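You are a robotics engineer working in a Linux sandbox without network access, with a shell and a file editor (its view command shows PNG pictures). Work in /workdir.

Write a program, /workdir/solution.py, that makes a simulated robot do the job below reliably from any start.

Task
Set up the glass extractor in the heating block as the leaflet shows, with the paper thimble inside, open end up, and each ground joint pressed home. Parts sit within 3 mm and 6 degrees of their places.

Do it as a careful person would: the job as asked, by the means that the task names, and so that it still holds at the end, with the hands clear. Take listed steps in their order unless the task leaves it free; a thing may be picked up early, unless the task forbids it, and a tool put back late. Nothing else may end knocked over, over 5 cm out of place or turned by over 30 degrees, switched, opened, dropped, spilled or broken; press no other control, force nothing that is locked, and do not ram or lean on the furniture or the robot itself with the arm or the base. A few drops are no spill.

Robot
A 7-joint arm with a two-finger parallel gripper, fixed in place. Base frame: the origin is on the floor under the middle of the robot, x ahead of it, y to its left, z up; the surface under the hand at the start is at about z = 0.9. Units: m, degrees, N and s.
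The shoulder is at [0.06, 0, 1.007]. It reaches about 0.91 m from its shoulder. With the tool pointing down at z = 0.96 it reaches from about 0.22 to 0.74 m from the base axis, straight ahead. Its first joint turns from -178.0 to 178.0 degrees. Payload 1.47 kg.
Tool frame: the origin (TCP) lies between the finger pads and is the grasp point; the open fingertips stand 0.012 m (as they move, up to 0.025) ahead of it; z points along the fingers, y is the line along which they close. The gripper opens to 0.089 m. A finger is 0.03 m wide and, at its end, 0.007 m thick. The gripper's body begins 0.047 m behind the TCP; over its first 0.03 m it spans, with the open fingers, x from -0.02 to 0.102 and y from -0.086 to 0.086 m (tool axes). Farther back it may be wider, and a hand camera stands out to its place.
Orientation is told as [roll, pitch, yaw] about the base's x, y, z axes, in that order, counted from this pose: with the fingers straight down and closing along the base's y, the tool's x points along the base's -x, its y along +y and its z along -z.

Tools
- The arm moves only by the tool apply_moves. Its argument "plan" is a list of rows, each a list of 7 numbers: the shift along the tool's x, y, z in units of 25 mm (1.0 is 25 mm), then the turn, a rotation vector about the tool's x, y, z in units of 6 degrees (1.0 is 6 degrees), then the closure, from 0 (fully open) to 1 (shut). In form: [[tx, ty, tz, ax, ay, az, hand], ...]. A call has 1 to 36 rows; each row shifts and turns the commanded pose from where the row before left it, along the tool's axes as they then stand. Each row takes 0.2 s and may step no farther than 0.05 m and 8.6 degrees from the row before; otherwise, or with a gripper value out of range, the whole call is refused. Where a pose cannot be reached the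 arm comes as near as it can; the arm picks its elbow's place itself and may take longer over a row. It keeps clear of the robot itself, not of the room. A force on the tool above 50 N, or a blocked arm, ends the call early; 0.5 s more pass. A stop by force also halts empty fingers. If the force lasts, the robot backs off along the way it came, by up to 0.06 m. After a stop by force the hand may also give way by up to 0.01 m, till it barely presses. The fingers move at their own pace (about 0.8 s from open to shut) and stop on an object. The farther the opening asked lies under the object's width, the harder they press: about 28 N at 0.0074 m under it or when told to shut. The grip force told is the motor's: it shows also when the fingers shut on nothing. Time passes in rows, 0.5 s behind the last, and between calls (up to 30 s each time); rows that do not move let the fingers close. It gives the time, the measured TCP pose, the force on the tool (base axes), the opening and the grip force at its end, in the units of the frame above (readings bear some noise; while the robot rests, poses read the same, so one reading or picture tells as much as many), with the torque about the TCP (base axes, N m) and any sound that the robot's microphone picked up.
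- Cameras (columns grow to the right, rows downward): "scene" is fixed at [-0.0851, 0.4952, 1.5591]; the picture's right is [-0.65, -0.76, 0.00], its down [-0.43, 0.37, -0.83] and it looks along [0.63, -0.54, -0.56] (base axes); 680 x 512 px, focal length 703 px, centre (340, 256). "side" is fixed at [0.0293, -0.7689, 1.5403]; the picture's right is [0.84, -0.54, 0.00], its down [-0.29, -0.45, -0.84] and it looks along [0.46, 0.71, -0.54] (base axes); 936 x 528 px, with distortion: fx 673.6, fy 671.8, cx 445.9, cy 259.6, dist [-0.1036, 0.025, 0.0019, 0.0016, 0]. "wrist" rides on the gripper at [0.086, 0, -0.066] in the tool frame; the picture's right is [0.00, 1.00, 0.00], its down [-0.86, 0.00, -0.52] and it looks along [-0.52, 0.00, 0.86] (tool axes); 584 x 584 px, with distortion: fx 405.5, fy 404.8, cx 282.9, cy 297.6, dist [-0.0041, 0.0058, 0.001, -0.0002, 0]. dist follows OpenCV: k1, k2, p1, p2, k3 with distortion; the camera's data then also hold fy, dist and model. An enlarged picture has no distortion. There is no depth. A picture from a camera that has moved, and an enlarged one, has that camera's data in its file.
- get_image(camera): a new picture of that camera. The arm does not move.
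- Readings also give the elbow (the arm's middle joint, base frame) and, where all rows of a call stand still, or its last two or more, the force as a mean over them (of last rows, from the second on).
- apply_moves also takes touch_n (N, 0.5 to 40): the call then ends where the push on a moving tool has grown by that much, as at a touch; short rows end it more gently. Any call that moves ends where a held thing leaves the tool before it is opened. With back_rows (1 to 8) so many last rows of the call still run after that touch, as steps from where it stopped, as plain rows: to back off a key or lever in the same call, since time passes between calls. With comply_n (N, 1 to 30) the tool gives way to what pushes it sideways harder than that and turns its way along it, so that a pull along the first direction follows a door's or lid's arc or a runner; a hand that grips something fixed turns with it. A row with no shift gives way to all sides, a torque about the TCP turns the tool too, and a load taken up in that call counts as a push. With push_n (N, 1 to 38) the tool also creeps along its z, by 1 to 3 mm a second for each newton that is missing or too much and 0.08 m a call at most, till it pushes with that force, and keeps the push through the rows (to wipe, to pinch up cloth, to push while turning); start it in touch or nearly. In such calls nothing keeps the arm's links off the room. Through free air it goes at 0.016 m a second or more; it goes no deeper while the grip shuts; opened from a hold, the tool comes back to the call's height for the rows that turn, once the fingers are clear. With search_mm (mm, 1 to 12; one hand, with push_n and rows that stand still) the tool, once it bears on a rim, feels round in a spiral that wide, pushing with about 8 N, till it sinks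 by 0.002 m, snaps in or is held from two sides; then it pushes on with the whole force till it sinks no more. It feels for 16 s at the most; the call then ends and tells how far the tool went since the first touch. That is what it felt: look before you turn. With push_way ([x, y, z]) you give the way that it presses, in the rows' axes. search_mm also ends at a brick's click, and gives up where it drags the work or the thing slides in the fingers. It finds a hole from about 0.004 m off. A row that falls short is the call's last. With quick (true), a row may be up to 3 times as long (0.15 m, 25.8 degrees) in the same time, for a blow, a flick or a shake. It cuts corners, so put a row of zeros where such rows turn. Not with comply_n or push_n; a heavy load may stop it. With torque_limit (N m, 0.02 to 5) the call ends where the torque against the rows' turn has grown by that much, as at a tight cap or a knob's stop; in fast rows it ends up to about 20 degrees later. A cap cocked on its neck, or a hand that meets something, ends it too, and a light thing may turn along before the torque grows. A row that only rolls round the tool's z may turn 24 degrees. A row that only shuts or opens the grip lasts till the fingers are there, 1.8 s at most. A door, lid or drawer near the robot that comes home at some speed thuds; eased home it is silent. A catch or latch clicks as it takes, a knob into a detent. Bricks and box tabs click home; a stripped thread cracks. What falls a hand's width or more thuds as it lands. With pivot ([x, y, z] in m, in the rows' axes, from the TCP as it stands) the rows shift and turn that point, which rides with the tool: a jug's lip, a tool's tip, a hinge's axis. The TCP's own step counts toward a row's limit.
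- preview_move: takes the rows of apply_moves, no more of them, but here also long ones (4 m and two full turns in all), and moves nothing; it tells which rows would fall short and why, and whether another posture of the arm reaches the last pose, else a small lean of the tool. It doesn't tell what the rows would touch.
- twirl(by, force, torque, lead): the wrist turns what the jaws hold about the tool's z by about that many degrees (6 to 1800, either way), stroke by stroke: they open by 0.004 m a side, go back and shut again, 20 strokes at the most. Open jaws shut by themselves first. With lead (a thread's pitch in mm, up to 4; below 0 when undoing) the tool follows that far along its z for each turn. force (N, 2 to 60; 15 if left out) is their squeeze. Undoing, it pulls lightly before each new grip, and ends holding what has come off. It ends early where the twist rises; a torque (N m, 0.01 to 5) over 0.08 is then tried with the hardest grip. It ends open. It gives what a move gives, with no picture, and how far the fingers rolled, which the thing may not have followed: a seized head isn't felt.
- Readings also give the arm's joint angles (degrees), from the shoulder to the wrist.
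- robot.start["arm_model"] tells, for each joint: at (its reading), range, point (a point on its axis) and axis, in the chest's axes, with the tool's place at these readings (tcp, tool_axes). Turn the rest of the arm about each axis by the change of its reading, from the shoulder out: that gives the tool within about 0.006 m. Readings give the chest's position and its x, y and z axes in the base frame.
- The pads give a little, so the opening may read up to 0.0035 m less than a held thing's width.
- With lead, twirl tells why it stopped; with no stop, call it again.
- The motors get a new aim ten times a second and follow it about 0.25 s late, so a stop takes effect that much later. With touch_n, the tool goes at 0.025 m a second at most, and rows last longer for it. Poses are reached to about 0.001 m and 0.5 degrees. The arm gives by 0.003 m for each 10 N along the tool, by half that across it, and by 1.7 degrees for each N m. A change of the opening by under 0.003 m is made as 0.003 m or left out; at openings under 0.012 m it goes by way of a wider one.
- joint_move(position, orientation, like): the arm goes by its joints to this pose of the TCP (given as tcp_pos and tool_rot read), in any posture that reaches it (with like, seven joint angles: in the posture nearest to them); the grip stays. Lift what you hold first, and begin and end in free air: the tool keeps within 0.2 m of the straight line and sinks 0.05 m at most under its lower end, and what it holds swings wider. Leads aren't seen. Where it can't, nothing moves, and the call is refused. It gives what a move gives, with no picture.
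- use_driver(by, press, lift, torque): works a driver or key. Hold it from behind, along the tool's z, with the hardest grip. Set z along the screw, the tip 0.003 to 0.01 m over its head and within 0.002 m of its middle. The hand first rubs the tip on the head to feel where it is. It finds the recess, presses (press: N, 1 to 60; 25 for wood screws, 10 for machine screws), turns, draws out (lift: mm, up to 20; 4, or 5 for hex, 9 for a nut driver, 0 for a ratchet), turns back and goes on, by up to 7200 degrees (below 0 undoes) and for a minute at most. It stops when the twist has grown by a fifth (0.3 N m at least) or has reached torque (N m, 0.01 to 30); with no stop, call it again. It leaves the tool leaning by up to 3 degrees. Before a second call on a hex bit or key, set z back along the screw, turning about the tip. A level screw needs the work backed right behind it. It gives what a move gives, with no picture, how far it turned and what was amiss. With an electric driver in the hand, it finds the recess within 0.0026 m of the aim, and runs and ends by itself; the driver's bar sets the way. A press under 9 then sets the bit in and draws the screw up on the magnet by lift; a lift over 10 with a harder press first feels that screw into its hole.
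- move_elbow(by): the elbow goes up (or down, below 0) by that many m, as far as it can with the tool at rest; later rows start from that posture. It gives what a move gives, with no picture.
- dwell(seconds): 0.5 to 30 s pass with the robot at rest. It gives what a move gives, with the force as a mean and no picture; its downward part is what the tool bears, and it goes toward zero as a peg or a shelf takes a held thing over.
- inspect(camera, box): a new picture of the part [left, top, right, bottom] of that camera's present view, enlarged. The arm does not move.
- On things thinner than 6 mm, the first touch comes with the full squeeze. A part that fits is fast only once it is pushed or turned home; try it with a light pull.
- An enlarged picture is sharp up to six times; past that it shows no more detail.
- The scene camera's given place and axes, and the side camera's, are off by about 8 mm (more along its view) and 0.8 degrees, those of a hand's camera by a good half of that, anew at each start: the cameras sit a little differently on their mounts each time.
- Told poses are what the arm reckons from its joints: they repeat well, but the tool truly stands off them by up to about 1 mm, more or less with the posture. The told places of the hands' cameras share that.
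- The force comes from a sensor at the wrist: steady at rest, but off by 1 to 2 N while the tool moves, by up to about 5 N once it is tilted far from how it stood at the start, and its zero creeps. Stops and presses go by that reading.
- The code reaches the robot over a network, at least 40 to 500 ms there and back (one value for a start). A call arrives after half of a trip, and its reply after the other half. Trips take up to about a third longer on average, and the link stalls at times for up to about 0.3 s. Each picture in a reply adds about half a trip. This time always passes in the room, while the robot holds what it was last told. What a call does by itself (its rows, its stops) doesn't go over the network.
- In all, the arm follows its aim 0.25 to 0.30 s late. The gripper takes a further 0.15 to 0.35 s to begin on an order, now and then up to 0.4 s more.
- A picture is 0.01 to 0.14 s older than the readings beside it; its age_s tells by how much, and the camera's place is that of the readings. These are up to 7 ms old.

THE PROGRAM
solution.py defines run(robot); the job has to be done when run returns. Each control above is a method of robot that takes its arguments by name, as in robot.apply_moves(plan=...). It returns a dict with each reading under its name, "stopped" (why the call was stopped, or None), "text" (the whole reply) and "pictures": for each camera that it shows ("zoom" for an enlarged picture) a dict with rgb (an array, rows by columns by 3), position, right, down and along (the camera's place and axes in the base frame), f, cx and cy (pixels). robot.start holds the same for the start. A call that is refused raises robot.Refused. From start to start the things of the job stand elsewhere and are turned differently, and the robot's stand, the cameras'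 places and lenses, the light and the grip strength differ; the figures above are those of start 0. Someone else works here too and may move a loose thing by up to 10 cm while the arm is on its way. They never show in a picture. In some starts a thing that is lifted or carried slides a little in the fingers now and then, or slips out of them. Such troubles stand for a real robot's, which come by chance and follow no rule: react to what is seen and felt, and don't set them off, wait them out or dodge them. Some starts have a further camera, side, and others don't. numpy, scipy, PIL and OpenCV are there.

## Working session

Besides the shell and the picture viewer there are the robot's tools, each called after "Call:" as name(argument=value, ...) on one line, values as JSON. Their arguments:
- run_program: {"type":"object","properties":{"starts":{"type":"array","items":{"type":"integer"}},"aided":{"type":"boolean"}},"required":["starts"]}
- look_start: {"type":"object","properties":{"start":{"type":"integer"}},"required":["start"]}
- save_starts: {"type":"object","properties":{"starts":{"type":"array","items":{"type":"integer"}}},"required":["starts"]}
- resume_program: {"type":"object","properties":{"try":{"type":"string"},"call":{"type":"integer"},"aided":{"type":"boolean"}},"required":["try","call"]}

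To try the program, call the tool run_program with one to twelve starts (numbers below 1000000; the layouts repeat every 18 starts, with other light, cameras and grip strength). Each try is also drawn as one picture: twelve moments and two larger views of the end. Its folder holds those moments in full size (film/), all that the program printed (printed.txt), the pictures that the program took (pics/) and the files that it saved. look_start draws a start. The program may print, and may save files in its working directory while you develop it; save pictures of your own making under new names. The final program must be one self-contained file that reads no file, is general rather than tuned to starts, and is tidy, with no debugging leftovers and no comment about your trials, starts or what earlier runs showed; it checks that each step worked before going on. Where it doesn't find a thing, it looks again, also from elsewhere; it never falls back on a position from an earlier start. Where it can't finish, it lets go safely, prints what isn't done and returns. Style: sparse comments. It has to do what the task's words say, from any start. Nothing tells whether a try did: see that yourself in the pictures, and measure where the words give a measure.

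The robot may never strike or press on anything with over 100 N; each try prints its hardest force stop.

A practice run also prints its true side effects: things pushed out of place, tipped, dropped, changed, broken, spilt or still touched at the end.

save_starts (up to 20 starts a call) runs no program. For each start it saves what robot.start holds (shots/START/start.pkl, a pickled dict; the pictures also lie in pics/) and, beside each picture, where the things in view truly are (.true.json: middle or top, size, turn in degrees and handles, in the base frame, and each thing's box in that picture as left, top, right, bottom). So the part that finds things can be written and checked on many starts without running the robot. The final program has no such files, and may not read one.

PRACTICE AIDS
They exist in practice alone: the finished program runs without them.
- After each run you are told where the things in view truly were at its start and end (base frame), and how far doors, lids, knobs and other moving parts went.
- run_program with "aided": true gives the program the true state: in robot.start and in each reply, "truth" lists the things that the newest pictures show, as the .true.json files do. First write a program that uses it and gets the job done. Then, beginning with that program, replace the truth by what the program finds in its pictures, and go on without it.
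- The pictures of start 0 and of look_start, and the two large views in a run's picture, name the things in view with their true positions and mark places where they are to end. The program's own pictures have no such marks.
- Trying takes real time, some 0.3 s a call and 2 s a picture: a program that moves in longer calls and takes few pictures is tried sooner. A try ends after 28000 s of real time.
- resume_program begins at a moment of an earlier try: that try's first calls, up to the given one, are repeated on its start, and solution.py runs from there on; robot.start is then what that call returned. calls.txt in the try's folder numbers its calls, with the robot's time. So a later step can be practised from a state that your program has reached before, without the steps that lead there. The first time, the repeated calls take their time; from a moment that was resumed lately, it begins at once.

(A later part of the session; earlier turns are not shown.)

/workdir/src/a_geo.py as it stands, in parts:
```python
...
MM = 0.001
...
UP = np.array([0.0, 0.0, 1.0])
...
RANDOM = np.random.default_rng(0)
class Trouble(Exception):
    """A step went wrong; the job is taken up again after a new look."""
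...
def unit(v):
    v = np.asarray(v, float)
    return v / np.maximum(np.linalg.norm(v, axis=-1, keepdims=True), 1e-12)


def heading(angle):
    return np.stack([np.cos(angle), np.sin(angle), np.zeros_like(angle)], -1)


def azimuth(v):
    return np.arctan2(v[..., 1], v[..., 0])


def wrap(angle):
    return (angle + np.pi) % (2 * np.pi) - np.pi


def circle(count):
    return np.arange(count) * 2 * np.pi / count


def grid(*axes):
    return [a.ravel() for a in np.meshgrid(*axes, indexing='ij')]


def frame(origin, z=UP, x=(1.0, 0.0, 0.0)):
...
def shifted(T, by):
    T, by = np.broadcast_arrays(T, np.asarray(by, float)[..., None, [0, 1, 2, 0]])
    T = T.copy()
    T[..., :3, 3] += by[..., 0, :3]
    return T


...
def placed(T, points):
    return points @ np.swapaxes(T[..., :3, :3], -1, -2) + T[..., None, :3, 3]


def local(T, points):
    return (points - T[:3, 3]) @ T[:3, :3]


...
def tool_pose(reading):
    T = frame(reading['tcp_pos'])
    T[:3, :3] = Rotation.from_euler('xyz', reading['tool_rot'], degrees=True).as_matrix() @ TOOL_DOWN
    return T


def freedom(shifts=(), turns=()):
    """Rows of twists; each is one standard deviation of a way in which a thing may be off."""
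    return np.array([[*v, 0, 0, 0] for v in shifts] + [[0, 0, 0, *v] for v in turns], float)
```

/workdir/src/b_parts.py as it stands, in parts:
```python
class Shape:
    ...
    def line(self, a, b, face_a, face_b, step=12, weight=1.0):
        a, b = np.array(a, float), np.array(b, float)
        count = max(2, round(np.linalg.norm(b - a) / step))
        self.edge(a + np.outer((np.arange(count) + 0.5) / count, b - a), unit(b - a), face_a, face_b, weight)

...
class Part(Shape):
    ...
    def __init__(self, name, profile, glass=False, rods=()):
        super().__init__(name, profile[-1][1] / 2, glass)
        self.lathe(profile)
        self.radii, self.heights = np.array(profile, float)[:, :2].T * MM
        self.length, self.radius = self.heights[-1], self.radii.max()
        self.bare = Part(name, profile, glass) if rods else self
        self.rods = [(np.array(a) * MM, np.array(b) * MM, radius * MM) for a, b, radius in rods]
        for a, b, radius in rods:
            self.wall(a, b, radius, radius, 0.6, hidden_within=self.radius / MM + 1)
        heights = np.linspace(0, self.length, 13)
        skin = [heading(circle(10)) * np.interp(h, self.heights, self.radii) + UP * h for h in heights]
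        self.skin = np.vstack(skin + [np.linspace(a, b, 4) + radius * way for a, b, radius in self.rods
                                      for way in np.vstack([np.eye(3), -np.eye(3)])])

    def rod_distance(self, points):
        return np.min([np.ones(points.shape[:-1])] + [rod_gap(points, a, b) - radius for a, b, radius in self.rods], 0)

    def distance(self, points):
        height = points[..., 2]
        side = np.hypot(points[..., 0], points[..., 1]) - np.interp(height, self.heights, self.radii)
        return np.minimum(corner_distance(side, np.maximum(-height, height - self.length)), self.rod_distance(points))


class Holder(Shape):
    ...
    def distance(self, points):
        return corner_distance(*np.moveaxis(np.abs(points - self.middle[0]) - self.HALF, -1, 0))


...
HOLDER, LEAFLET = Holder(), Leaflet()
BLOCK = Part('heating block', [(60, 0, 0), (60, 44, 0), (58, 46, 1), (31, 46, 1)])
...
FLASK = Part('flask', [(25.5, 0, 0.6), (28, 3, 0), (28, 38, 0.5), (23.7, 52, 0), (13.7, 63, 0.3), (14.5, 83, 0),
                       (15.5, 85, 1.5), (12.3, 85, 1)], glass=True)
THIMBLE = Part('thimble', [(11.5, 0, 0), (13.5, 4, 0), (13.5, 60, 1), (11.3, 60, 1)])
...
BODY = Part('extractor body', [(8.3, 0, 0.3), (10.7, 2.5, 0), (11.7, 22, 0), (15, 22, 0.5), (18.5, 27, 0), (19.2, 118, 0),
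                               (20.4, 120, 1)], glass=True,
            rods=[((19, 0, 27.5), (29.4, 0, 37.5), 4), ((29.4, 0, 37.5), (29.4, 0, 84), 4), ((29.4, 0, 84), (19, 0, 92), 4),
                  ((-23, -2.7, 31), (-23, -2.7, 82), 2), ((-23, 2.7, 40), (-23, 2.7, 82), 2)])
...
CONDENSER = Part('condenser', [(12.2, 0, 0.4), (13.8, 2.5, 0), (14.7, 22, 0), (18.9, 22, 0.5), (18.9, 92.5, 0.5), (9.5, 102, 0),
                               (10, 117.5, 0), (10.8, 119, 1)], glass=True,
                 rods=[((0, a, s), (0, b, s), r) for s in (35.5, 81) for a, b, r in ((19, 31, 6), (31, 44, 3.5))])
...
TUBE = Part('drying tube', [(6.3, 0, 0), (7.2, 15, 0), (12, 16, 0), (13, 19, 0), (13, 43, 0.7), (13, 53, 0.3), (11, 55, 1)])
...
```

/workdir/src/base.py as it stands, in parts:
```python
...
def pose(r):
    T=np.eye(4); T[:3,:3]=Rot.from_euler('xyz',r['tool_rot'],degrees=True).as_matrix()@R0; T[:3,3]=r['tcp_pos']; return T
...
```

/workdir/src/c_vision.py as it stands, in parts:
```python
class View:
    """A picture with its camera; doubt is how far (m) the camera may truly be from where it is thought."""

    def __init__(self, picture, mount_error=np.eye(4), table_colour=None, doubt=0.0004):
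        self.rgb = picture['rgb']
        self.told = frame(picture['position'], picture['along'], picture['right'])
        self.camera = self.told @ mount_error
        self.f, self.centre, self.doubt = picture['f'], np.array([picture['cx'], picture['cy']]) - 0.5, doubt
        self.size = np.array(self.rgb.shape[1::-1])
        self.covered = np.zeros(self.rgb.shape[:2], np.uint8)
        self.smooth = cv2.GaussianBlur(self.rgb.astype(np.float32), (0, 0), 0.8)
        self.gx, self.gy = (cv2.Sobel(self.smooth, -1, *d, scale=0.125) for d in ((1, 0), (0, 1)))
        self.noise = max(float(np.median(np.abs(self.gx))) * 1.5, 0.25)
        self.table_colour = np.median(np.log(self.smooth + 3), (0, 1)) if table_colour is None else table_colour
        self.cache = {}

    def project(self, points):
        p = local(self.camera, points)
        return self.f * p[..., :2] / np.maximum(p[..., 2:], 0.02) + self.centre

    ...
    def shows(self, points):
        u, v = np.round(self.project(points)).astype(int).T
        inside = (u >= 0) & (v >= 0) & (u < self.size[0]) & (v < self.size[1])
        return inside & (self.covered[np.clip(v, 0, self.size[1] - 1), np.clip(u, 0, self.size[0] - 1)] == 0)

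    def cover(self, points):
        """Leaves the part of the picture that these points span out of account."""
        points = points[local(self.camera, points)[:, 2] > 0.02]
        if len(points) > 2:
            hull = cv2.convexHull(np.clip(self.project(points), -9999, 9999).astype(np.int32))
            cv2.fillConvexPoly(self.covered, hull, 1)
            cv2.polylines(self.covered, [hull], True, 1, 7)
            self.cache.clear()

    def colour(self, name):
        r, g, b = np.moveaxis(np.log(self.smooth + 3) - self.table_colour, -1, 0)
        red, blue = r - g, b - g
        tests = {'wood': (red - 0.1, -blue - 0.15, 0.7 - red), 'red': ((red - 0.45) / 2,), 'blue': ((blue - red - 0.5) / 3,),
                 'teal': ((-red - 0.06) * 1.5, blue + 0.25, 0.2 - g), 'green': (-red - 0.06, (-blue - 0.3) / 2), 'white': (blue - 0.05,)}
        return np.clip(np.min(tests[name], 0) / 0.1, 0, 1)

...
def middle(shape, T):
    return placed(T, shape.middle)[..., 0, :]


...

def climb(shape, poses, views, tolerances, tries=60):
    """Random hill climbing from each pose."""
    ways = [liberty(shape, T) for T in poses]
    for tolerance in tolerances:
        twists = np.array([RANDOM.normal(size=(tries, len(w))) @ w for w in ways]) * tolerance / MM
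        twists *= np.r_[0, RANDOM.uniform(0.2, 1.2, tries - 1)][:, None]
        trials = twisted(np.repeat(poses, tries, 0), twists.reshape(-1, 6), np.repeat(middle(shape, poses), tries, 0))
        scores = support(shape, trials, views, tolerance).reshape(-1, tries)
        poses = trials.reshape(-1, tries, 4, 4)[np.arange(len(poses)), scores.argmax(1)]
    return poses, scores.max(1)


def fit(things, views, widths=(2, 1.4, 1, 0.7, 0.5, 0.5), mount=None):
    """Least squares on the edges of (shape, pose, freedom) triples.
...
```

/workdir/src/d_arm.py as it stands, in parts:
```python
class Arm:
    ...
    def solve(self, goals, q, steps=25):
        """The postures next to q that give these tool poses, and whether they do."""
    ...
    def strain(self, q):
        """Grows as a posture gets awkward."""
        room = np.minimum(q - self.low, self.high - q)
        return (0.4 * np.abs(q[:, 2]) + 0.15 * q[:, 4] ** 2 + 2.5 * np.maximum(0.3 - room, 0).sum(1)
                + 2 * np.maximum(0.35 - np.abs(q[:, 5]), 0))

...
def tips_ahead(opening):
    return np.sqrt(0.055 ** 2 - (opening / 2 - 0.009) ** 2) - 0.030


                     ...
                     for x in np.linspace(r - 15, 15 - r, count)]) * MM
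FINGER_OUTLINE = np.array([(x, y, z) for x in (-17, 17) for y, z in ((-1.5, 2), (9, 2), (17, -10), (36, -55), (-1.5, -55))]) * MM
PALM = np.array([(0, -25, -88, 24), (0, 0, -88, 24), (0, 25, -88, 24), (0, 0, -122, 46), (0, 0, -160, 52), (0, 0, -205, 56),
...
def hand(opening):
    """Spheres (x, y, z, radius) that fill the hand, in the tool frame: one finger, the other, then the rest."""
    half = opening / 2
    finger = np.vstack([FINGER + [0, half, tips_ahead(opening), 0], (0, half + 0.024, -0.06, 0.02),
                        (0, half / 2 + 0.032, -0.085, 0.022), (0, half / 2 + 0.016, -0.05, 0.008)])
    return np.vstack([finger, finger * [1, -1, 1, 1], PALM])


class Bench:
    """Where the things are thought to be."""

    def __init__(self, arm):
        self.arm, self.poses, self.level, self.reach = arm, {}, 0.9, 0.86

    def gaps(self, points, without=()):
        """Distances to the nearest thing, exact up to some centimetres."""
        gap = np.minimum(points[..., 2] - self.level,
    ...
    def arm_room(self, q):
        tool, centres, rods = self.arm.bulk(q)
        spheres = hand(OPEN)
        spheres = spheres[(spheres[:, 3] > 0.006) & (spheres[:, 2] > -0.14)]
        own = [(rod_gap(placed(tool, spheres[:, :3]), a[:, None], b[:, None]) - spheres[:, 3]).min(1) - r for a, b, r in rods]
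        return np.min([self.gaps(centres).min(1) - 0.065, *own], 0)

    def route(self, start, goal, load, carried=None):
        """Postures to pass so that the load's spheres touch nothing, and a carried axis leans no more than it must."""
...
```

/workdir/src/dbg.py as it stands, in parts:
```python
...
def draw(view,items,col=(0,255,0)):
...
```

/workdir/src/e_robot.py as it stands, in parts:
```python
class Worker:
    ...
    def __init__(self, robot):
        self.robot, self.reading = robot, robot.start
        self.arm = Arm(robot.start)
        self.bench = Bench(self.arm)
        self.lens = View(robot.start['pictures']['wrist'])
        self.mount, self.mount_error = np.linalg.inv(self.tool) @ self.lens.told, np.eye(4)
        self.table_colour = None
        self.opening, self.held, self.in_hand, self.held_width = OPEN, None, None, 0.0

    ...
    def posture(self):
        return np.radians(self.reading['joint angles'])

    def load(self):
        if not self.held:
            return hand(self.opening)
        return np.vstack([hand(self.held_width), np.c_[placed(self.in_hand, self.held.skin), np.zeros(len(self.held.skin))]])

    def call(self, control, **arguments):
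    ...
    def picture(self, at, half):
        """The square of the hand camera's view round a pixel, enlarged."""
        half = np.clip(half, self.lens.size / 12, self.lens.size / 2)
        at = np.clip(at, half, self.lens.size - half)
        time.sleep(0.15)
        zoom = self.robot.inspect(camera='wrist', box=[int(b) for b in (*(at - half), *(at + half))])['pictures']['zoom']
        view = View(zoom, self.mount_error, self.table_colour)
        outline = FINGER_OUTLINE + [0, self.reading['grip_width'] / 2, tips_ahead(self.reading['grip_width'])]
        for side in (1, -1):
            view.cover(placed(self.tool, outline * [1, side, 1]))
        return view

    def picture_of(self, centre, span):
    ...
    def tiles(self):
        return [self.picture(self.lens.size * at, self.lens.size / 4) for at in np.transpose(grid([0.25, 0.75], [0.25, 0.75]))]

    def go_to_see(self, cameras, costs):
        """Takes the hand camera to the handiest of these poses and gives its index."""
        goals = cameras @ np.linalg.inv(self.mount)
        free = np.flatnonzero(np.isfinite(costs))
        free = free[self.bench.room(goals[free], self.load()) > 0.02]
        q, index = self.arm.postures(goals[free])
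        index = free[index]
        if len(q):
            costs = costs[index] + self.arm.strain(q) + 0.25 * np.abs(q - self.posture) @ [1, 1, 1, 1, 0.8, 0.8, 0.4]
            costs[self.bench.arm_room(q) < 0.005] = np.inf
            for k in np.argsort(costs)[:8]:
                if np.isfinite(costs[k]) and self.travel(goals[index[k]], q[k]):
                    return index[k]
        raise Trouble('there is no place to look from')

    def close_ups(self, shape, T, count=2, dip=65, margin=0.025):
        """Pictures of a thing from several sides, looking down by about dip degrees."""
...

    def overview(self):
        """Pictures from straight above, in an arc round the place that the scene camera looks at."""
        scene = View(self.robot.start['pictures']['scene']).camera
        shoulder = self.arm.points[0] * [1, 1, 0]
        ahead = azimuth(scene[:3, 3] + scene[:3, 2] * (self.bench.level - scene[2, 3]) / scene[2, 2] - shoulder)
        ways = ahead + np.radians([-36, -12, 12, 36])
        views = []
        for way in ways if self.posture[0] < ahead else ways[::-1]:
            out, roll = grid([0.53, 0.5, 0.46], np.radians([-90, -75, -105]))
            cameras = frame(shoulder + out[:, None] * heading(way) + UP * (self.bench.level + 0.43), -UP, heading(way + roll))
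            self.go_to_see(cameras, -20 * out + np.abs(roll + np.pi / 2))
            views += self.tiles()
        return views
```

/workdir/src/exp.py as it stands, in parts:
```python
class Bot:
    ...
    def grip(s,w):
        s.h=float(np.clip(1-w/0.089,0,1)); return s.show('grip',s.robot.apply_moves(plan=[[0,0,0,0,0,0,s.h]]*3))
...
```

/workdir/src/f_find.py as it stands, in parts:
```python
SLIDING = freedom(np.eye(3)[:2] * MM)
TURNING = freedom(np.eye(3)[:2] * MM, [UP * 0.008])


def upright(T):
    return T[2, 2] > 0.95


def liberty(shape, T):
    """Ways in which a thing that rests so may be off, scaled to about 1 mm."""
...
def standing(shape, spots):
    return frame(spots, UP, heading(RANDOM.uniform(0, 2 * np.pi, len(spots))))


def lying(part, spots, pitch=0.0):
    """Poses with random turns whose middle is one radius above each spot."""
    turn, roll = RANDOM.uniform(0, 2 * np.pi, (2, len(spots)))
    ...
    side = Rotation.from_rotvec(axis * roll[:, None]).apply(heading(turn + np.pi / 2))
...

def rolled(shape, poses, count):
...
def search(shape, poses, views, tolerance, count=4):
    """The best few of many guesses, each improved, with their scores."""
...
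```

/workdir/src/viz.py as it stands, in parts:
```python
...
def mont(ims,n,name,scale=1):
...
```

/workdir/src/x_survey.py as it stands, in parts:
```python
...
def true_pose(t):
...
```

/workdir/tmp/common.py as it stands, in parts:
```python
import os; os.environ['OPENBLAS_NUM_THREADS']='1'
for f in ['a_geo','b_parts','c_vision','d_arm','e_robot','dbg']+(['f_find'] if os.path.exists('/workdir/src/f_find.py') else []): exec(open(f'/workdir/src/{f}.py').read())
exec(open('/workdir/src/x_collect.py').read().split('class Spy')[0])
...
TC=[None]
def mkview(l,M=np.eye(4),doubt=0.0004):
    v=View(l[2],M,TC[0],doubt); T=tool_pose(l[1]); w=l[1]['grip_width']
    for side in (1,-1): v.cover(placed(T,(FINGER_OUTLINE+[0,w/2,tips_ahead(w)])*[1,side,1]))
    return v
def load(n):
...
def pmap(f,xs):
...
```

```bash
cd /workdir; cat >> src/f_find.py <<'EOF'


def label_turn(T, views):
    """The block's turn as told by the dark label on its wall, and how plainly all of that label is seen."""
    out = heading(circle(720))
    wall = T[:3, 3] + BLOCK.radius * out + np.arange(14.5, 41)[:, None, None] * MM * UP
    dark, seen = np.zeros((2, len(out)))
    for view in views:
        grey = cv2.remap(np.log(view.smooth.mean(2) + 3), view.project(wall).astype(np.float32), None, cv2.INTER_LINEAR)
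        contrast = np.minimum(grey[:3].mean(0), grey[-3:].mean(0)) - np.percentile(grey[6:21], 20, axis=0)
        facing = (unit(view.camera[:3, 3] - wall[13]) * out).sum(1)
        weight = np.maximum(facing - 0.12, 0) * view.shows(wall[0]) * view.shows(wall[-1])
        dark, seen = dark + weight * (np.clip(contrast / 0.5, 0, 1) - 0.5), seen + weight
    window = (np.arange(len(out))[:, None] + np.arange(-48, 49)) % len(out)
    match = (dark / (seen + 0.02))[window].mean(1)
    best = match.argmax()
    return azimuth(out[best]) + np.pi / 2, 2 * match[best] * (seen[window[best]].min() > 0.1)
EOF
cat > tmp/t14.py <<'EOF'
exec(open('tmp/common.py').read())
cal=pickle.load(open('data/cal.pkl','rb'))
for n in range(18):
    st,L,tr=load(n); vs=[mkview(l,cal[n][0]) for l in L if l[0]==BLOCK.name]
    T=cal[n][1][BLOCK.name]; a,q=label_turn(T,vs)
    print(n,'%.1f %.2f'%(np.degrees(wrap(a-np.radians(tr[BLOCK]['yaw']))),q),end=' | ')
st,L,tr=load(4)
mont([draw(mkview(l),[]) for l in L[:2]]+[draw(mkview(L[6]),[])],3,'tmp/a.png',0.8)
EOF
python3 tmp/t14.py
```

```text
0 0.5 0.90 | 1 0.0 0.91 | 2 -0.0 0.00 | 3 0.5 0.88 | 4 -0.5 0.00 | 5 0.0 0.96 | 6 0.5 0.93 | 7 0.0 0.00 | 8 0.5 0.00 | 9 1.0 0.00 | 10 -0.5 0.89 | 11 0.5 0.00 | 12 0.5 0.00 | 13 -0.0 0.94 | 14 0.5 0.94 | 15 -0.5 0.00 | 16 0.5 0.00 | 17 0.0 0.00 | 
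```

View /workdir/tmp/a.png

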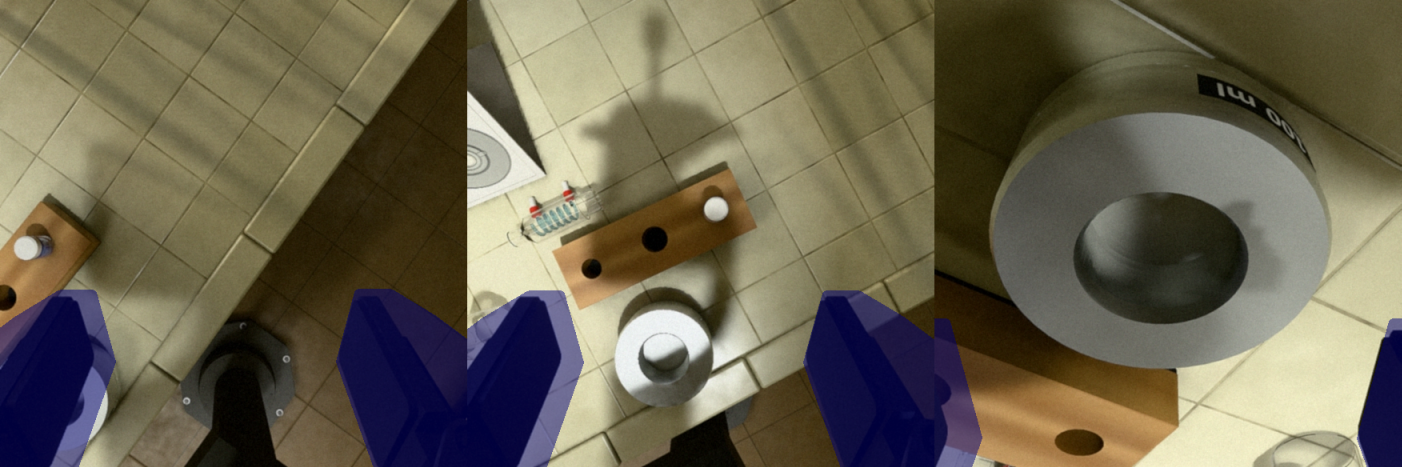

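```bash
cd /workdir; python3 - <<'EOF'
import re
def sub(f,a,b):
    s=open(f).read(); assert a in s,(f,a); open(f,'w').write(s.replace(a,b))
sub('src/d_arm.py',"for x in (-17, 17) for y, z in ((-1.5, 2), (9, 2), (17, -10), (36, -55), (-1.5, -55))","for x in (-15, 13) for y, z in ((0, 0), (7, 0), (15, -10), (34, -55), (2, -55))")
sub('src/c_vision.py','''def climb(shape, poses, views, tolerances, tries=60):
    """Random hill climbing from each pose."""
    ways = [liberty(shape, T) for T in poses]''','''def climb(shape, poses, views, tolerances, tries=60, ways=None):
    """Random hill climbing from each pose."""
    ways = [liberty(shape, T) if ways is None else ways for T in poses]''')
sub('src/b_parts.py','''        skin = [heading''','''        self.spine = np.c_[np.outer(heights, UP), np.interp(heights, self.heights, self.radii)][1:-1]
        skin = [heading''')
sub('src/f_find.py','''SLIDING = freedom(np.eye(3)[:2] * MM)
TURNING = freedom(np.eye(3)[:2] * MM, [UP * 0.008])

''','')
sub('src/f_find.py',"2 * match[best] * (seen[window[best]].min() > 0.1)","2 * match[best]")
sub('src/f_find.py',"how plainly all of that label is seen","how plainly that label is seen")
sub('src/e_robot.py','''    def overview(self):''','''    def overview(self, sweep=0):''')
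sub('src/e_robot.py','''        ways = ahead + np.radians([-36, -12, 12, 36])
        views = []
        for way in ways if self.posture[0] < ahead else ways[::-1]:
            out, roll = grid([0.53, 0.5, 0.46], np.radians([-90, -75, -105]))
            cameras = frame(shoulder + out[:, None] * heading(way) + UP * (self.bench.level + 0.43), -UP, heading(way + roll))
            self.go_to_see(cameras, -20 * out + np.abs(roll + np.pi / 2))
            views += self.tiles()
''','''        ways = ahead + np.radians([-52, -26, 0, 26, 52] if sweep % 2 else [-36, -12, 12, 36])
        out, high, roll = grid(np.array([0.53, 0.5, 0.46, 0.4]), [0.43, 0.47, 0.51], np.radians([-90, -75, -105]))
        costs = 20 * (high + np.abs(out - (0.53, 0.46, 0.4)[sweep])) + np.abs(roll + np.pi / 2)
        views = []
        for way in ways if self.posture[0] < ahead else ways[::-1]:
            places = shoulder + np.outer(out, heading(way)) + np.outer(self.bench.level + high, UP)
            self.go_to_see(frame(places, -UP, heading(way + roll)), costs)
            views += self.tiles()
''')
sub('src/e_robot.py','''        free = free[self.bench.room(goals[free], self.load()) > 0.02]
''','''        free = free[(self.bench.room(goals[free], self.load()) > 0.02) & (goals[free, 2, 3] > self.bench.level + 0.11)]
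''')
EOF
cat >> src/b_parts.py <<'EOF'

PARTS = [FLASK, BODY, THIMBLE, CONDENSER, TUBE]
# What each part goes onto, how high its foot then is on that, and how deep it dips in.
SEATS = {FLASK: (BLOCK, 0.014, 0.032), BODY: (FLASK, 0.063, 0.022), THIMBLE: (BODY, 0.034, 0.046),
         CONDENSER: (BODY, 0.098, 0.022), TUBE: (CONDENSER, 0.104, 0.015)}
HOLES = {BODY: (-0.085, 0, 0.014), CONDENSER: (0, 0, 0.014), TUBE: (0.08, 0, 0.021)}
# Where the fingers may take a part: the height that they stay beyond, towards which end, and the width there.
GRIPS = {FLASK: [(0.066, 1, 0.031)], THIMBLE: [(0.048, 1, 0.027), (0.043, 1, 0.027)], TUBE: [(0.028, 1, 0.026)],
         BODY: [(0.097, 1, 0.0408), (0.021, -1, 0.0234)], CONDENSER: [(0.103, 1, 0.0216), (0.021, -1, 0.0294)]}
EOF
cat >> src/f_find.py <<'EOF'


class Finder(Worker):
    """Finds the things and keeps their poses up to date."""

    def spots(self, centres, reach, density):
        low, high = np.min(centres, 0) - reach, np.max(centres, 0) + reach
        spots = RANDOM.uniform(low, high, (int(density * np.prod((high - low)[:2])), 3))
        spots[:, 2] = self.bench.level
        return spots[np.abs(np.hypot(spots[:, 0], spots[:, 1]) - 0.6) < 0.35]

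    def seat(self, part):
        base, height, _ = SEATS[part]
        return shifted(frame(self.bench.poses[base][:3, 3], UP, self.bench.poses[BLOCK][:3, 0]), UP * height)

    def hole(self, part):
        return self.bench.poses[HOLDER] @ frame(HOLES[part])

    def guesses(self, shape, spots, anyhow):
        """Poses in which a thing may rest at these spots: its usual ones, or all."""
        if shape is LEAFLET:
            return frame(spots, UP, heading(azimuth(spots) - np.pi / 2 + RANDOM.uniform(-0.8, 0.8, len(spots))))
        if shape not in PARTS:
            return standing(shape, spots)
        poses = [lying(shape, spots) if shape.rods else standing(shape, spots)]
        if anyhow:
            leaning = lying(shape, np.repeat(spots, 6, 0), RANDOM.uniform(-1.1, 1.1, 6 * len(spots)))
            leaning[:, 2, 3] += np.abs(leaning[:, 2, 2]) * (shape.length / 2 - 0.4 * shape.radius) - RANDOM.uniform(0, 0.01, len(leaning))
            poses += [leaning, shifted(poses[0], UP * 2 * HOLDER.HALF[2]), standing(shape, spots[::8]) if shape.rods else lying(shape, spots)]
        poses = np.vstack(poses)
        gaps = self.bench.gaps(placed(poses, shape.spine[:, :3]), [shape, *PARTS]) - shape.spine[:, 3]
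        propped = (np.maximum(gaps[:, :6].min(1), gaps[:, 5:].min(1)) < 0.008) | (poses[:, 2, 3] < self.bench.level + 0.035) & (np.abs(poses[:, 2, 2]) < 0.01)
        poses = poses[np.where(upright(poses), (gaps[:, 5:].min(1) > -0.006) & (poses[:, 2, 3] < self.bench.level + 0.005), (gaps.min(1) > -0.008) & propped)]
        places = [self.hole(shape)] * (shape in HOLES) + ([self.seat(shape)] if SEATS[shape][0] in self.bench.poses else [])
        for T in places:
            if np.linalg.norm((spots - T[:3, 3])[:, :2], axis=1).min() < 0.02:
                poses = np.vstack([poses, standing(shape, T[:3, 3] + RANDOM.normal(size=(200, 3)) * [0.002, 0.002, 0])])
        return poses

    def candidates(self, shape, views, anyhow=False):
        density, tolerance = {BLOCK: (2e4, 6), HOLDER: (1e5, 7), LEAFLET: (1e5, 8), BODY: (5e5, 3), CONDENSER: (2e5, 4)}.get(shape, (1e5, 3))
        for view in views:
            view.cover_only([placed(T, other.skin) for other, T in self.bench.poses.items()
                             if other not in (shape, BODY) and not (other in (BLOCK, HOLDER) and (anyhow or shape is TUBE))])
        spots = self.spots([view.camera[:3, 3] for view in views], 0.3, density)
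        return search(shape, self.guesses(shape, spots, anyhow), views, tolerance * MM)

    def gauge(self, shape, T, views):
        """The pose near T that these close pictures show best, and how well."""
        if shape not in PARTS:
            poses = climb(shape, T[None], views, np.array([6, 4, 3, 2]) * MM)[0]
        else:
            near = climb(shape, np.tile(T, (30, 1, 1)), views, [3 * MM], 2)[0]
            poses = search(shape, np.vstack([near, self.guesses(shape, self.spots([middle(shape, T)], 0.025, 2e6), T[2, 2] ** 2 > 0.01)]), views, 3 * MM, 3)[0]
        fits = [fit([(shape, pose, 3 * liberty(shape, pose))], views, (1.4, 1, 0.7, 0.5, 0.5)) for pose in poses]
        (T,), (score,), _ = max(fits, key=lambda result: result[1][0])
        return T, score

    def confirm(self, shape, T):
        """Looks closely for a thing near T, measures it, and tells whether it is there."""
        for _ in range(3):
            self.bench.poses[shape] = T
            turned = upright(T) and shape in (BODY, CONDENSER)
            views = self.close_ups(shape, T, 4 if turned else 2, 50 if turned else 65)
            found, score = self.gauge(shape, T, views)
            self.note('confirm', shape, found, score)
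            if score < 0.2:
                break
            moved, T = np.linalg.norm(middle(shape, found) - middle(shape, T)), found
            if moved < 0.02:
                self.bench.poses[shape] = T
                return True
        del self.bench.poses[shape]
        return False

    def locate(self, shape):
        """Measures a thing where it was last seen, or else searches the bench for it."""
        if shape in self.bench.poses and self.confirm(shape, self.bench.poses[shape]):
            return self.bench.poses[shape]
        for sweep in range(3):
            views = self.overview(sweep)
            for anyhow in (False, True):
                for T, score in zip(*self.candidates(shape, views, anyhow)):
                    self.note('candidate', shape, T, score)
                    if score > 0.1 and self.confirm(shape, T):
                        return self.bench.poses[shape]
        raise Trouble(f'the {shape.name} is nowhere to be seen')

    def calibrate(self, shapes, views, widths):
        things = [(shape, self.bench.poses[shape], 10 * liberty(shape, self.bench.poses[shape])) for shape in shapes]
        poses, _, self.mount_error = fit(things, views, widths, self.mount_error)
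        self.bench.level = poses[0][2, 3]
        self.bench.poses.update(zip(shapes, poses))

    def read_label(self, views):
        T = self.bench.poses[BLOCK]
        for dip in (35, 45, None):
            turn, plain = label_turn(T, views)
            if plain > 0.6:
                self.bench.poses[BLOCK] = frame(T[:3, 3], UP, heading(turn))
                return
            if dip:
                views = views + self.close_ups(BLOCK, T, 4, dip)
        raise Trouble('the label on the block cannot be read')

    def survey(self):
        """Finds everything, and how the hand camera sits on its mount."""
        for sweep in range(3):
            views = self.overview(sweep)
            self.table_colour = np.median([view.table_colour for view in views], 0)
            for view in views:
                view.table_colour = self.table_colour
            for shape in (BLOCK, HOLDER, LEAFLET):
                poses, scores = self.candidates(shape, views)
                self.note('survey', shape, poses[0], scores[0])
                if scores[0] > 0.25:
                    self.bench.poses[shape] = poses[0]
            if len(self.bench.poses) == 3:
                break
        else:
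            raise Trouble('the block, the holder or the leaflet is nowhere to be seen')
        for view in views:
            view.cover_only([])
        self.calibrate([BLOCK, HOLDER, LEAFLET], views, (6, 4, 3, 2, 1.4, 1))
        for part in (TUBE, CONDENSER, FLASK, THIMBLE, BODY):
            poses, scores = self.candidates(part, views)
            self.note('survey', part, poses[0], scores[0])
            self.bench.poses[part] = poses[0]
        for view in views:
            view.cover_only([])
        close = self.close_ups(BLOCK, self.bench.poses[BLOCK], 4, 52)
        self.calibrate([BLOCK, HOLDER], views + close, (3, 2, 1.4, 1, 0.7, 0.5, 0.5))
        self.read_label(close)
        self.note('calibrated', BLOCK, self.bench.poses[BLOCK], 0)
        for part in PARTS[::-1][:-1]:
            self.locate(part)
EOF
python3 - <<'EOF'
def sub(f,a,b):
    s=open(f).read(); assert a in s,(f,a); open(f,'w').write(s.replace(a,b))
import os; os.chdir('/workdir')
sub('src/f_find.py',"    return T[2, 2] > 0.95","    return T[..., 2, 2] > 0.98")
s=open('src/c_vision.py').read()
a=s.index('    def cover(self'); b=s.index('    def colour(self')
s=s[:a]+'''    def cover_only(self, outlines):
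        """Leaves the fingers and what each of these sets of points spans out of account."""
        self.covered, self.cache = np.zeros(self.rgb.shape[:2], np.uint8), {}
        for points in self.fingers + outlines:
            points = points[local(self.camera, points)[:, 2] > 0.02]
            if len(points) > 2:
                hull = cv2.convexHull(np.clip(self.project(points), -9999, 9999).astype(np.int32))
                cv2.fillConvexPoly(self.covered, hull, 1)
                cv2.polylines(self.covered, [hull], True, 1, 7)

'''+s[b:]
s=s.replace("table_colour=None, doubt=0.0004):","table_colour=None, fingers=(), doubt=0.0004):")
s=s.replace("        self.covered = np.zeros(self.rgb.shape[:2], np.uint8)\n        self.smooth","        self.smooth")
s=s.replace("        self.cache = {}\n\n    def project","        self.fingers = list(fingers)\n        self.cover_only([])\n\n    def project")
open('src/c_vision.py','w').write(s)
sub('src/e_robot.py','''        view = View(zoom, self.mount_error, self.table_colour)
''','')
sub('src/e_robot.py','''        for side in (1, -1):
            view.cover(placed(self.tool, outline * [1, side, 1]))
        return view
''','''        return View(zoom, self.mount_error, self.table_colour, [placed(self.tool, outline * [1, side, 1]) for side in (1, -1)])
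''')
s=open('tmp/common.py').read()
a=s.index('def mkview'); b=s.index('def load')
s=s[:a]+'''def mkview(l,M=np.eye(4),doubt=0.0004):
    T=tool_pose(l[1]); w=l[1]['grip_width']
    return View(l[2],M,TC[0],[placed(T,(FINGER_OUTLINE+[0,w/2,tips_ahead(w)])*[1,side,1]) for side in (1,-1)],doubt)
'''+s[b:]
s=s.replace("+(['f_find'] if os.path.exists('/workdir/src/f_find.py') else [])","+['f_find','g_plan','h_job']")
open('tmp/common.py','w').write(s)
EOF
cat > src/g_plan.py <<'EOF'
def grips(part, T):
    """Tool poses in the part's frame, with the part's width there and how poor each hold is."""
    way, tilt, zone = grid(azimuth(np.cross(UP, T[2, :3] + 1e-9)) + circle(24), np.radians(np.arange(-105, 106, 15)), range(len(GRIPS[part])))
    edge, end, width = np.array(GRIPS[part])[zone].T
    sin, cos = np.abs(np.sin(tilt)), np.abs(np.cos(tilt))
    beyond = np.maximum((0.014 if upright(T) else min(0.014, part.radius - 0.004)) - 0.015 * cos, 0)
    inward = heading(way + np.pi / 2) * np.sign(tilt)[:, None]
    z = inward * sin[:, None] - np.outer(end * np.cos(tilt), UP)
    tips = np.outer(edge + end * 0.015 * sin, UP) + inward * beyond[:, None]
    contact = np.abs(np.where(end > 0, part.length, 0) - edge) - sin * np.maximum(0.015 - beyond / (cos + 1e-9), 0)
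    poses = frame(tips - z * tips_ahead(width)[:, None], z, np.cross(heading(way), z))
    return poses, width, 0.012 / contact + 0.3 * sin * upright(T) + (end < 0) + (np.abs(tilt) > 1.6)


class Move:
    """A way to take a part from where it is to a goal."""

    def __init__(self, part, grip, width, opening, goal, rise, postures):
        self.part, self.grip, self.width, self.opening, self.goal, self.rise = part, grip, width, opening, goal, rise
        self.over_part, self.over_goal = postures


class Planner(Finder):
    """Chooses grips and postures."""

    def handling(self, tools, widths, play, rise, part):
        """For tool poses that are reached from above: the cost of each, and the posture up there."""
        _, first, same = np.unique(np.c_[tools.reshape(-1, 16), widths].round(4) + 0.0, axis=0, return_index=True, return_inverse=True)
        tools, widths = tools[first], widths[first]
        room = np.full(len(tools), -1.0)
        for width in np.unique(widths):
            chosen = (widths == width) & (tools[:, 2, 2] < 0.05)
            spheres = np.vstack([hand(width), hand(width + 2 * play)])
            room[chosen] = np.min([self.bench.room(shifted(tools[chosen], UP * up), spheres, [part]) for up in (0, 0.02, rise)], 0)
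        free = np.flatnonzero(room > 0.0015)
        low, index = self.arm.postures(tools[free])
        index = free[index]
        costs, postures = np.full(len(tools), np.inf), np.zeros((len(tools), 7))
        if len(index):
            high, found = self.arm.solve(shifted(tools[index], UP * rise), low)
            cost = np.maximum(self.arm.strain(low), self.arm.strain(high)) + 0.004 / np.minimum(room[index], 0.015)
            cost[~found | (np.abs(high - low).max(1) > 0.6) | (np.minimum(self.bench.arm_room(low), self.bench.arm_room(high)) < 0.003)] = np.inf
            order = np.argsort(-cost)
            costs[index[order]], postures[index[order]] = cost[order], high[order]
        return costs[same.ravel()], postures[same.ravel()]

    def plan(self, part, goals, goal_costs, rise, bare_foot=True):
        """The best move that takes the part to one of the goals, or None."""
        T = self.bench.poses[part]
        holds, widths, costs = grips(part, T)
        options = []
        for play, extra in ((0.008, 0), (0.0035, 1.5)):
            own = np.array([min(part.rod_distance(placed(G, s[:, :3])) - s[:, 3]) for G, w in zip(holds, widths) for s in [hand(w + 2 * play)]])
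            taking, over_part = self.handling(T @ holds, widths, play, 0.05, part)
            usable = np.isfinite(taking) & (own > 0.001) & ~(bare_foot & (holds[:, 2, 3] < 0.025))
            hold, goal = grid(np.flatnonzero(usable), np.arange(len(goals)))
            if len(hold):
                leaving, over_goal = self.handling(goals[goal] @ holds[hold], widths[hold], play, rise, part)
                total = extra + costs[hold] + taking[hold] + goal_costs[goal] + leaving + 0.15 * np.abs(over_goal - over_part[hold]).sum(1)
                options += [(total[k], Move(part, holds[hold[k]], widths[hold[k]], widths[hold[k]] + 2 * play, goals[goal[k]], rise,
                                            (over_part[hold[k]], over_goal[k]))) for k in np.argsort(total)[:10] if np.isfinite(total[k])]
        others = Bench(self.arm, self.bench.level, {shape: pose for shape, pose in self.bench.poses.items() if shape is not part})
        for cost, move in sorted(options, key=lambda option: option[0]):
            in_hand = np.linalg.inv(move.grip)
            if others.route(move.over_part, move.over_goal, loaded(part, in_hand, move.width), in_hand[:3, 2]) is not None:
                move.cost = cost
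                return move
        return None

    def free_spots(self, part, count):
        """Spots on the table between the things, with the most room round them, and how cramped each is."""
        corners = np.array([middle(shape, T) for shape, T in self.bench.poses.items()])
        spots = RANDOM.dirichlet(np.full(len(corners), 0.4), 600) @ corners
        spots[:, 2] = self.bench.level
        ring = (spots[:, None] + heading(circle(12)) * np.array([0.001, 0.035, 0.07])[:, None, None, None] + UP * 0.03)
        room = self.bench.gaps(ring, [part]).min((0, 2))
        costs = 100 * (0.03 - room) + 8 * np.abs(np.linalg.norm(spots[:, :2], axis=1) - 0.5) + 2 * np.linalg.norm(spots - middle(part, self.bench.poses[part]), axis=1)
        best = np.argsort(costs)[:count * 10:10]
        return spots[best], costs[best]

    def onto_stack(self, part):
        seat = self.seat(part)
        goals = seat[None] if part.rods else rolled(part, frame(seat[:3, 3], UP, self.bench.poses[part][:3, 0])[None], 24)
        if part is THIMBLE:
            goals = np.vstack([shifted(goals, UP * (BODY.length + 0.002 - edge - SEATS[part][1])) for edge, _, _ in GRIPS[part]])
        return self.plan(part, goals, 150 * (goals[:, 2, 3] - goals[:, 2, 3].min()), SEATS[part][2] + 0.018)

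    def onto_feet(self, part):
        """Stands a part up in the holder or on the table, best turned as it will be on the stack, seen from the robot."""
        if part in HOLES:
            places, costs = self.hole(part)[None, :3, 3], np.zeros(1)
        else:
            places, costs = self.free_spots(part, 3)
        block = self.bench.poses[BLOCK]
        place, turn = grid(np.arange(len(places)), wrap(circle(24)))
        goals = frame(places[place], UP, heading(turn + azimuth(block[:3, 0]) + azimuth(places[place]) - azimuth(block[:3, 3])))
        return self.plan(part, goals, costs[place] + np.abs(turn) * bool(part.rods) * (3 if upright(self.bench.poses[part]) else 0.3), 0.045)

    def into_the_open(self, part):
        """Lays a part down where there is room, best with its top towards the robot."""
        T = self.bench.poses[part]
        places, costs = self.free_spots(part, 4)
        place, turn = grid(np.arange(len(places)), wrap(circle(12)))
        axis = heading(azimuth(places[place]) + np.pi + turn)
        goals = frame(0.0, axis, np.cross(UP, axis)) @ frame(0.0, UP, np.linalg.inv(T)[:3, :3] @ unit(np.cross(UP, T[:3, 2]) + 1e-9) * [1, -1, 0])
        goals[:, :3, 3] = places[place] - axis * part.length / 2
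        goals[:, 2, 3] += self.bench.level - placed(goals, part.skin)[..., 2].min(1)
        return self.plan(part, goals, costs[place] + 0.5 * np.abs(turn), 0.05, bare_foot=False)
EOF
touch src/h_job.py
python3 - <<'EOF'
def sub(f,a,b):
    s=open(f).read(); assert a in s,(f,a); open(f,'w').write(s.replace(a,b))
sub('src/d_arm.py','''    def __init__(self, arm):
        self.arm, self.poses, self.level, self.reach = arm, {}, 0.9, 0.86
''','''    def __init__(self, arm, level, poses):
        self.arm, self.level, self.poses, self.reach = arm, level, poses, 0.86
''')
sub('src/d_arm.py','''class Bench:''','''def loaded(part, in_hand, width):
    return np.vstack([hand(width), np.c_[placed(in_hand, part.skin), np.zeros(len(part.skin))]])


class Bench:''')
sub('src/e_robot.py',"Bench(self.arm)","Bench(self.arm, 0.9, {})")
sub('src/e_robot.py','''        if not self.held:
            return hand(self.opening)
        return np.vstack([hand(self.held_width), np.c_[placed(self.in_hand, self.held.skin), np.zeros(len(self.held.skin))]])
''','''        return loaded(self.held, self.in_hand, self.held_width) if self.held else hand(self.opening)
''')
EOF
cat > tmp/t15.py <<'EOF'
exec(open('tmp/common.py').read())
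cal=pickle.load(open('data/cal.pkl','rb')); fine=pickle.load(open('data/fine.pkl','rb'))
class R: pass
def desc(w,m):
    if m is None: return 'NONE'
    z=m.grip[:3,2]; return 'a%d%s c%.1f%s'%(round(np.degrees(np.arccos(-z[2]))),'^' if m.grip[2,0]>0 else 'v',m.cost,'' if m.opening-m.width>0.01 else ' tight')
def one(n):
    st,L,tr=load(n); r=R(); r.start=st; w=Planner(r); t=time.time()
    P={**cal[n][1],**fine[n]}; w.bench.poses={s:(P[s.name] if s.name in P else true_pose(tr[s])) for s in tr}
    w.bench.poses[BLOCK]=true_pose(tr[BLOCK]); txt='%2d'%n
    for p in PARTS:
        txt+=' | '+p.name[:4]
        if not upright(w.bench.poses[p]):
            m=w.onto_feet(p); txt+=' st '+desc(w,m)
            if m is None:
                m=w.into_the_open(p); txt+=' lay '+desc(w,m)
                if m: w.bench.poses[p]=m.goal; m=w.onto_feet(p); txt+=' st '+desc(w,m)
            w.bench.poses[p]=m.goal if m else w.hole(p)
        m=w.onto_stack(p); txt+=' '+desc(w,m)
        if m is None:
            m=w.onto_feet(p); txt+=' turn '+desc(w,m)
            if m: w.bench.poses[p]=m.goal; txt+=' '+desc(w,w.onto_stack(p))
        w.bench.poses[p]=w.seat(p)
    print(txt,'%.0fs'%(time.time()-t),flush=True)
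pmap(one,[int(a) for a in sys.argv[1:]] or range(18))
EOF
python3 tmp/t15.py
```

```text
 1 | flas a0v c1.5 | extr st a60v c2.7 a0v c1.2 | thim a0v c2.8 | cond st a60^ c2.6 a0v c1.4 | dryi a0v c1.3 5s
 0 | flas a0v c1.3 | extr st NONE lay a105v c5.9 st a75v c3.3 a0v c1.3 | thim a0v c3.0 | cond st a90^ c2.9 a15^ c1.8 | dryi a15^ c1.5 6s
 2 | flas a0v c1.4 | extr st a75^ c3.0 a0v c1.3 | thim a0v c2.8 | cond st a75^ c3.0 a0v c1.5 | dryi a0v c1.3 4s
 3 | flas a0v c1.3 | extr st NONE lay NONE a15v c1.5 | thim a0v c2.8 | cond st NONE lay a75v c7.2 st a75v c2.5 a15^ c1.9 | dryi a15^ c1.5 5s
 4 | flas a0v c1.3 | extr st a60^ c2.5 a0v c1.3 | thim a0v c2.9 | cond st a75^ c2.8 a0v c1.4 | dryi a0v c1.3 5s
 5 | flas a0v c1.3 | extr st a75^ c2.4 a0v c1.3 | thim a0v c2.8 | cond st a75^ c2.8 a0v c1.7 | dryi a0v c1.4 5s
 6 | flas a0v c1.3 | extr st NONE lay NONE a0v c1.7 | thim a0v c2.9 | cond st a60^ c3.6 a0v c1.7 | dryi a15^ c1.6 5s
 7 | flas a0v c1.3 | extr st a60v c2.3 a0v c1.2 | thim a0v c2.8 | cond st a75^ c2.9 a0v c1.5 | dryi a15^ c1.5 4s
 8 | flas a0v c1.2 | extr st a75^ c2.5 a0v c1.2 | thim a0v c2.8 | cond st a90^ c3.8 a0v c2.1 | dryi a15v c1.5 4s
 9 | flas a0v c1.3 | extr st a75^ c2.3 a0v c1.2 | thim a15^ c3.3 | cond st NONE lay a90^ c9.3 st a60v c3.6 a15^ c1.8 | dryi a15^ c1.6 6s
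10 | flas a0v c1.3 | extr st NONE lay NONE a0v c1.4 | thim a0v c2.9 | cond st NONE lay a90v c5.1 st a90^ c2.9 a15^ c2.0 | dryi a15^ c1.6 6s
11 | flas a0v c1.5 | extr st a75^ c2.6 a0v c1.4 | thim a0v c2.8 | cond st a90^ c3.0 a0v c1.6 | dryi a0v c1.3 5s
12 | flas a0v c1.4 | extr st a75^ c2.7 a0v c1.3 | thim a0v c2.8 | cond st a75v c2.8 a15v c1.9 | dryi a15^ c1.5 4s
13 | flas a0v c1.4 | extr st a90^ c2.6 a0v c1.3 | thim a0v c2.8 | cond st a60v c3.0 a0v c1.8 | dryi a15^ c1.5 5s
14 | flas a15^ c1.8 | extr st NONE lay NONE a0v c1.4 | thim a0v c2.8 | cond st NONE lay a105^ c7.6 st NONE a0v c1.9 | dryi a15^ c1.6 5s
15 | flas a0v c1.3 | extr st NONE lay NONE a0v c1.6 | thim a0v c3.0 | cond st NONE lay a90^ c6.6 st NONE a0v c2.1 | dryi a15^ c1.5 5s
16 | flas a0v c1.2 | extr st a75v c2.9 a0v c1.3 | thim a0v c3.3 | cond st a60v c3.1 a15^ c2.0 | dryi a15^ c1.6 5s
17 | flas a0v c1.5 | extr st a90v c3.8 a15^ c1.9 | thim a15^ c3.4 | cond st NONE lay NONE a30^ c2.5 | dryi a30^ c1.7 5s
```

```bash
cd /workdir; cat > tmp/t16.py <<'EOF'
exec(open('tmp/common.py').read())
cal=pickle.load(open('data/cal.pkl','rb')); fine=pickle.load(open('data/fine.pkl','rb'))
ims=[]
for n,s in ((3,BODY),(6,BODY),(10,BODY),(14,BODY),(15,BODY),(14,CONDENSER),(15,CONDENSER),(17,CONDENSER)):
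    st,L,tr=load(n); P={**cal[n][1],**fine[n]}; P={k:(P[k.name] if k.name in P else true_pose(tr[k])) for k in tr}
    c=middle(s,P[s]); im=np.full((400,400,3),255,np.uint8)
    g=np.stack(np.meshgrid(np.linspace(-.16,.16,400),np.linspace(.16,-.16,400)),-1)
    for k,T in P.items():
        for z,col in ((0.05,200),(0.019,120)):
            pts=np.dstack([g+c[:2],np.full((400,400),0.9+z)])
            m=k.distance(local(T,pts))<0
            im[m]=(col,col,col) if k is not s else (255,col,col)
    cv2.line(im,(200,200),tuple((200+60*unit(-c[:2])*[1,-1]).astype(int)),(0,0,255),1)
    cv2.putText(im,'%d r%.2f holder r%.2f'%(n,np.hypot(*c[:2]),np.hypot(*P[HOLDER][:2,3])),(5,20),0,0.6,(0,0,0),1); im[0]=0; im[:,0]=0
    ims.append(im)
mont(ims,4,'tmp/a.png')
EOF
python3 tmp/t16.py
```

```text
(no output)
```

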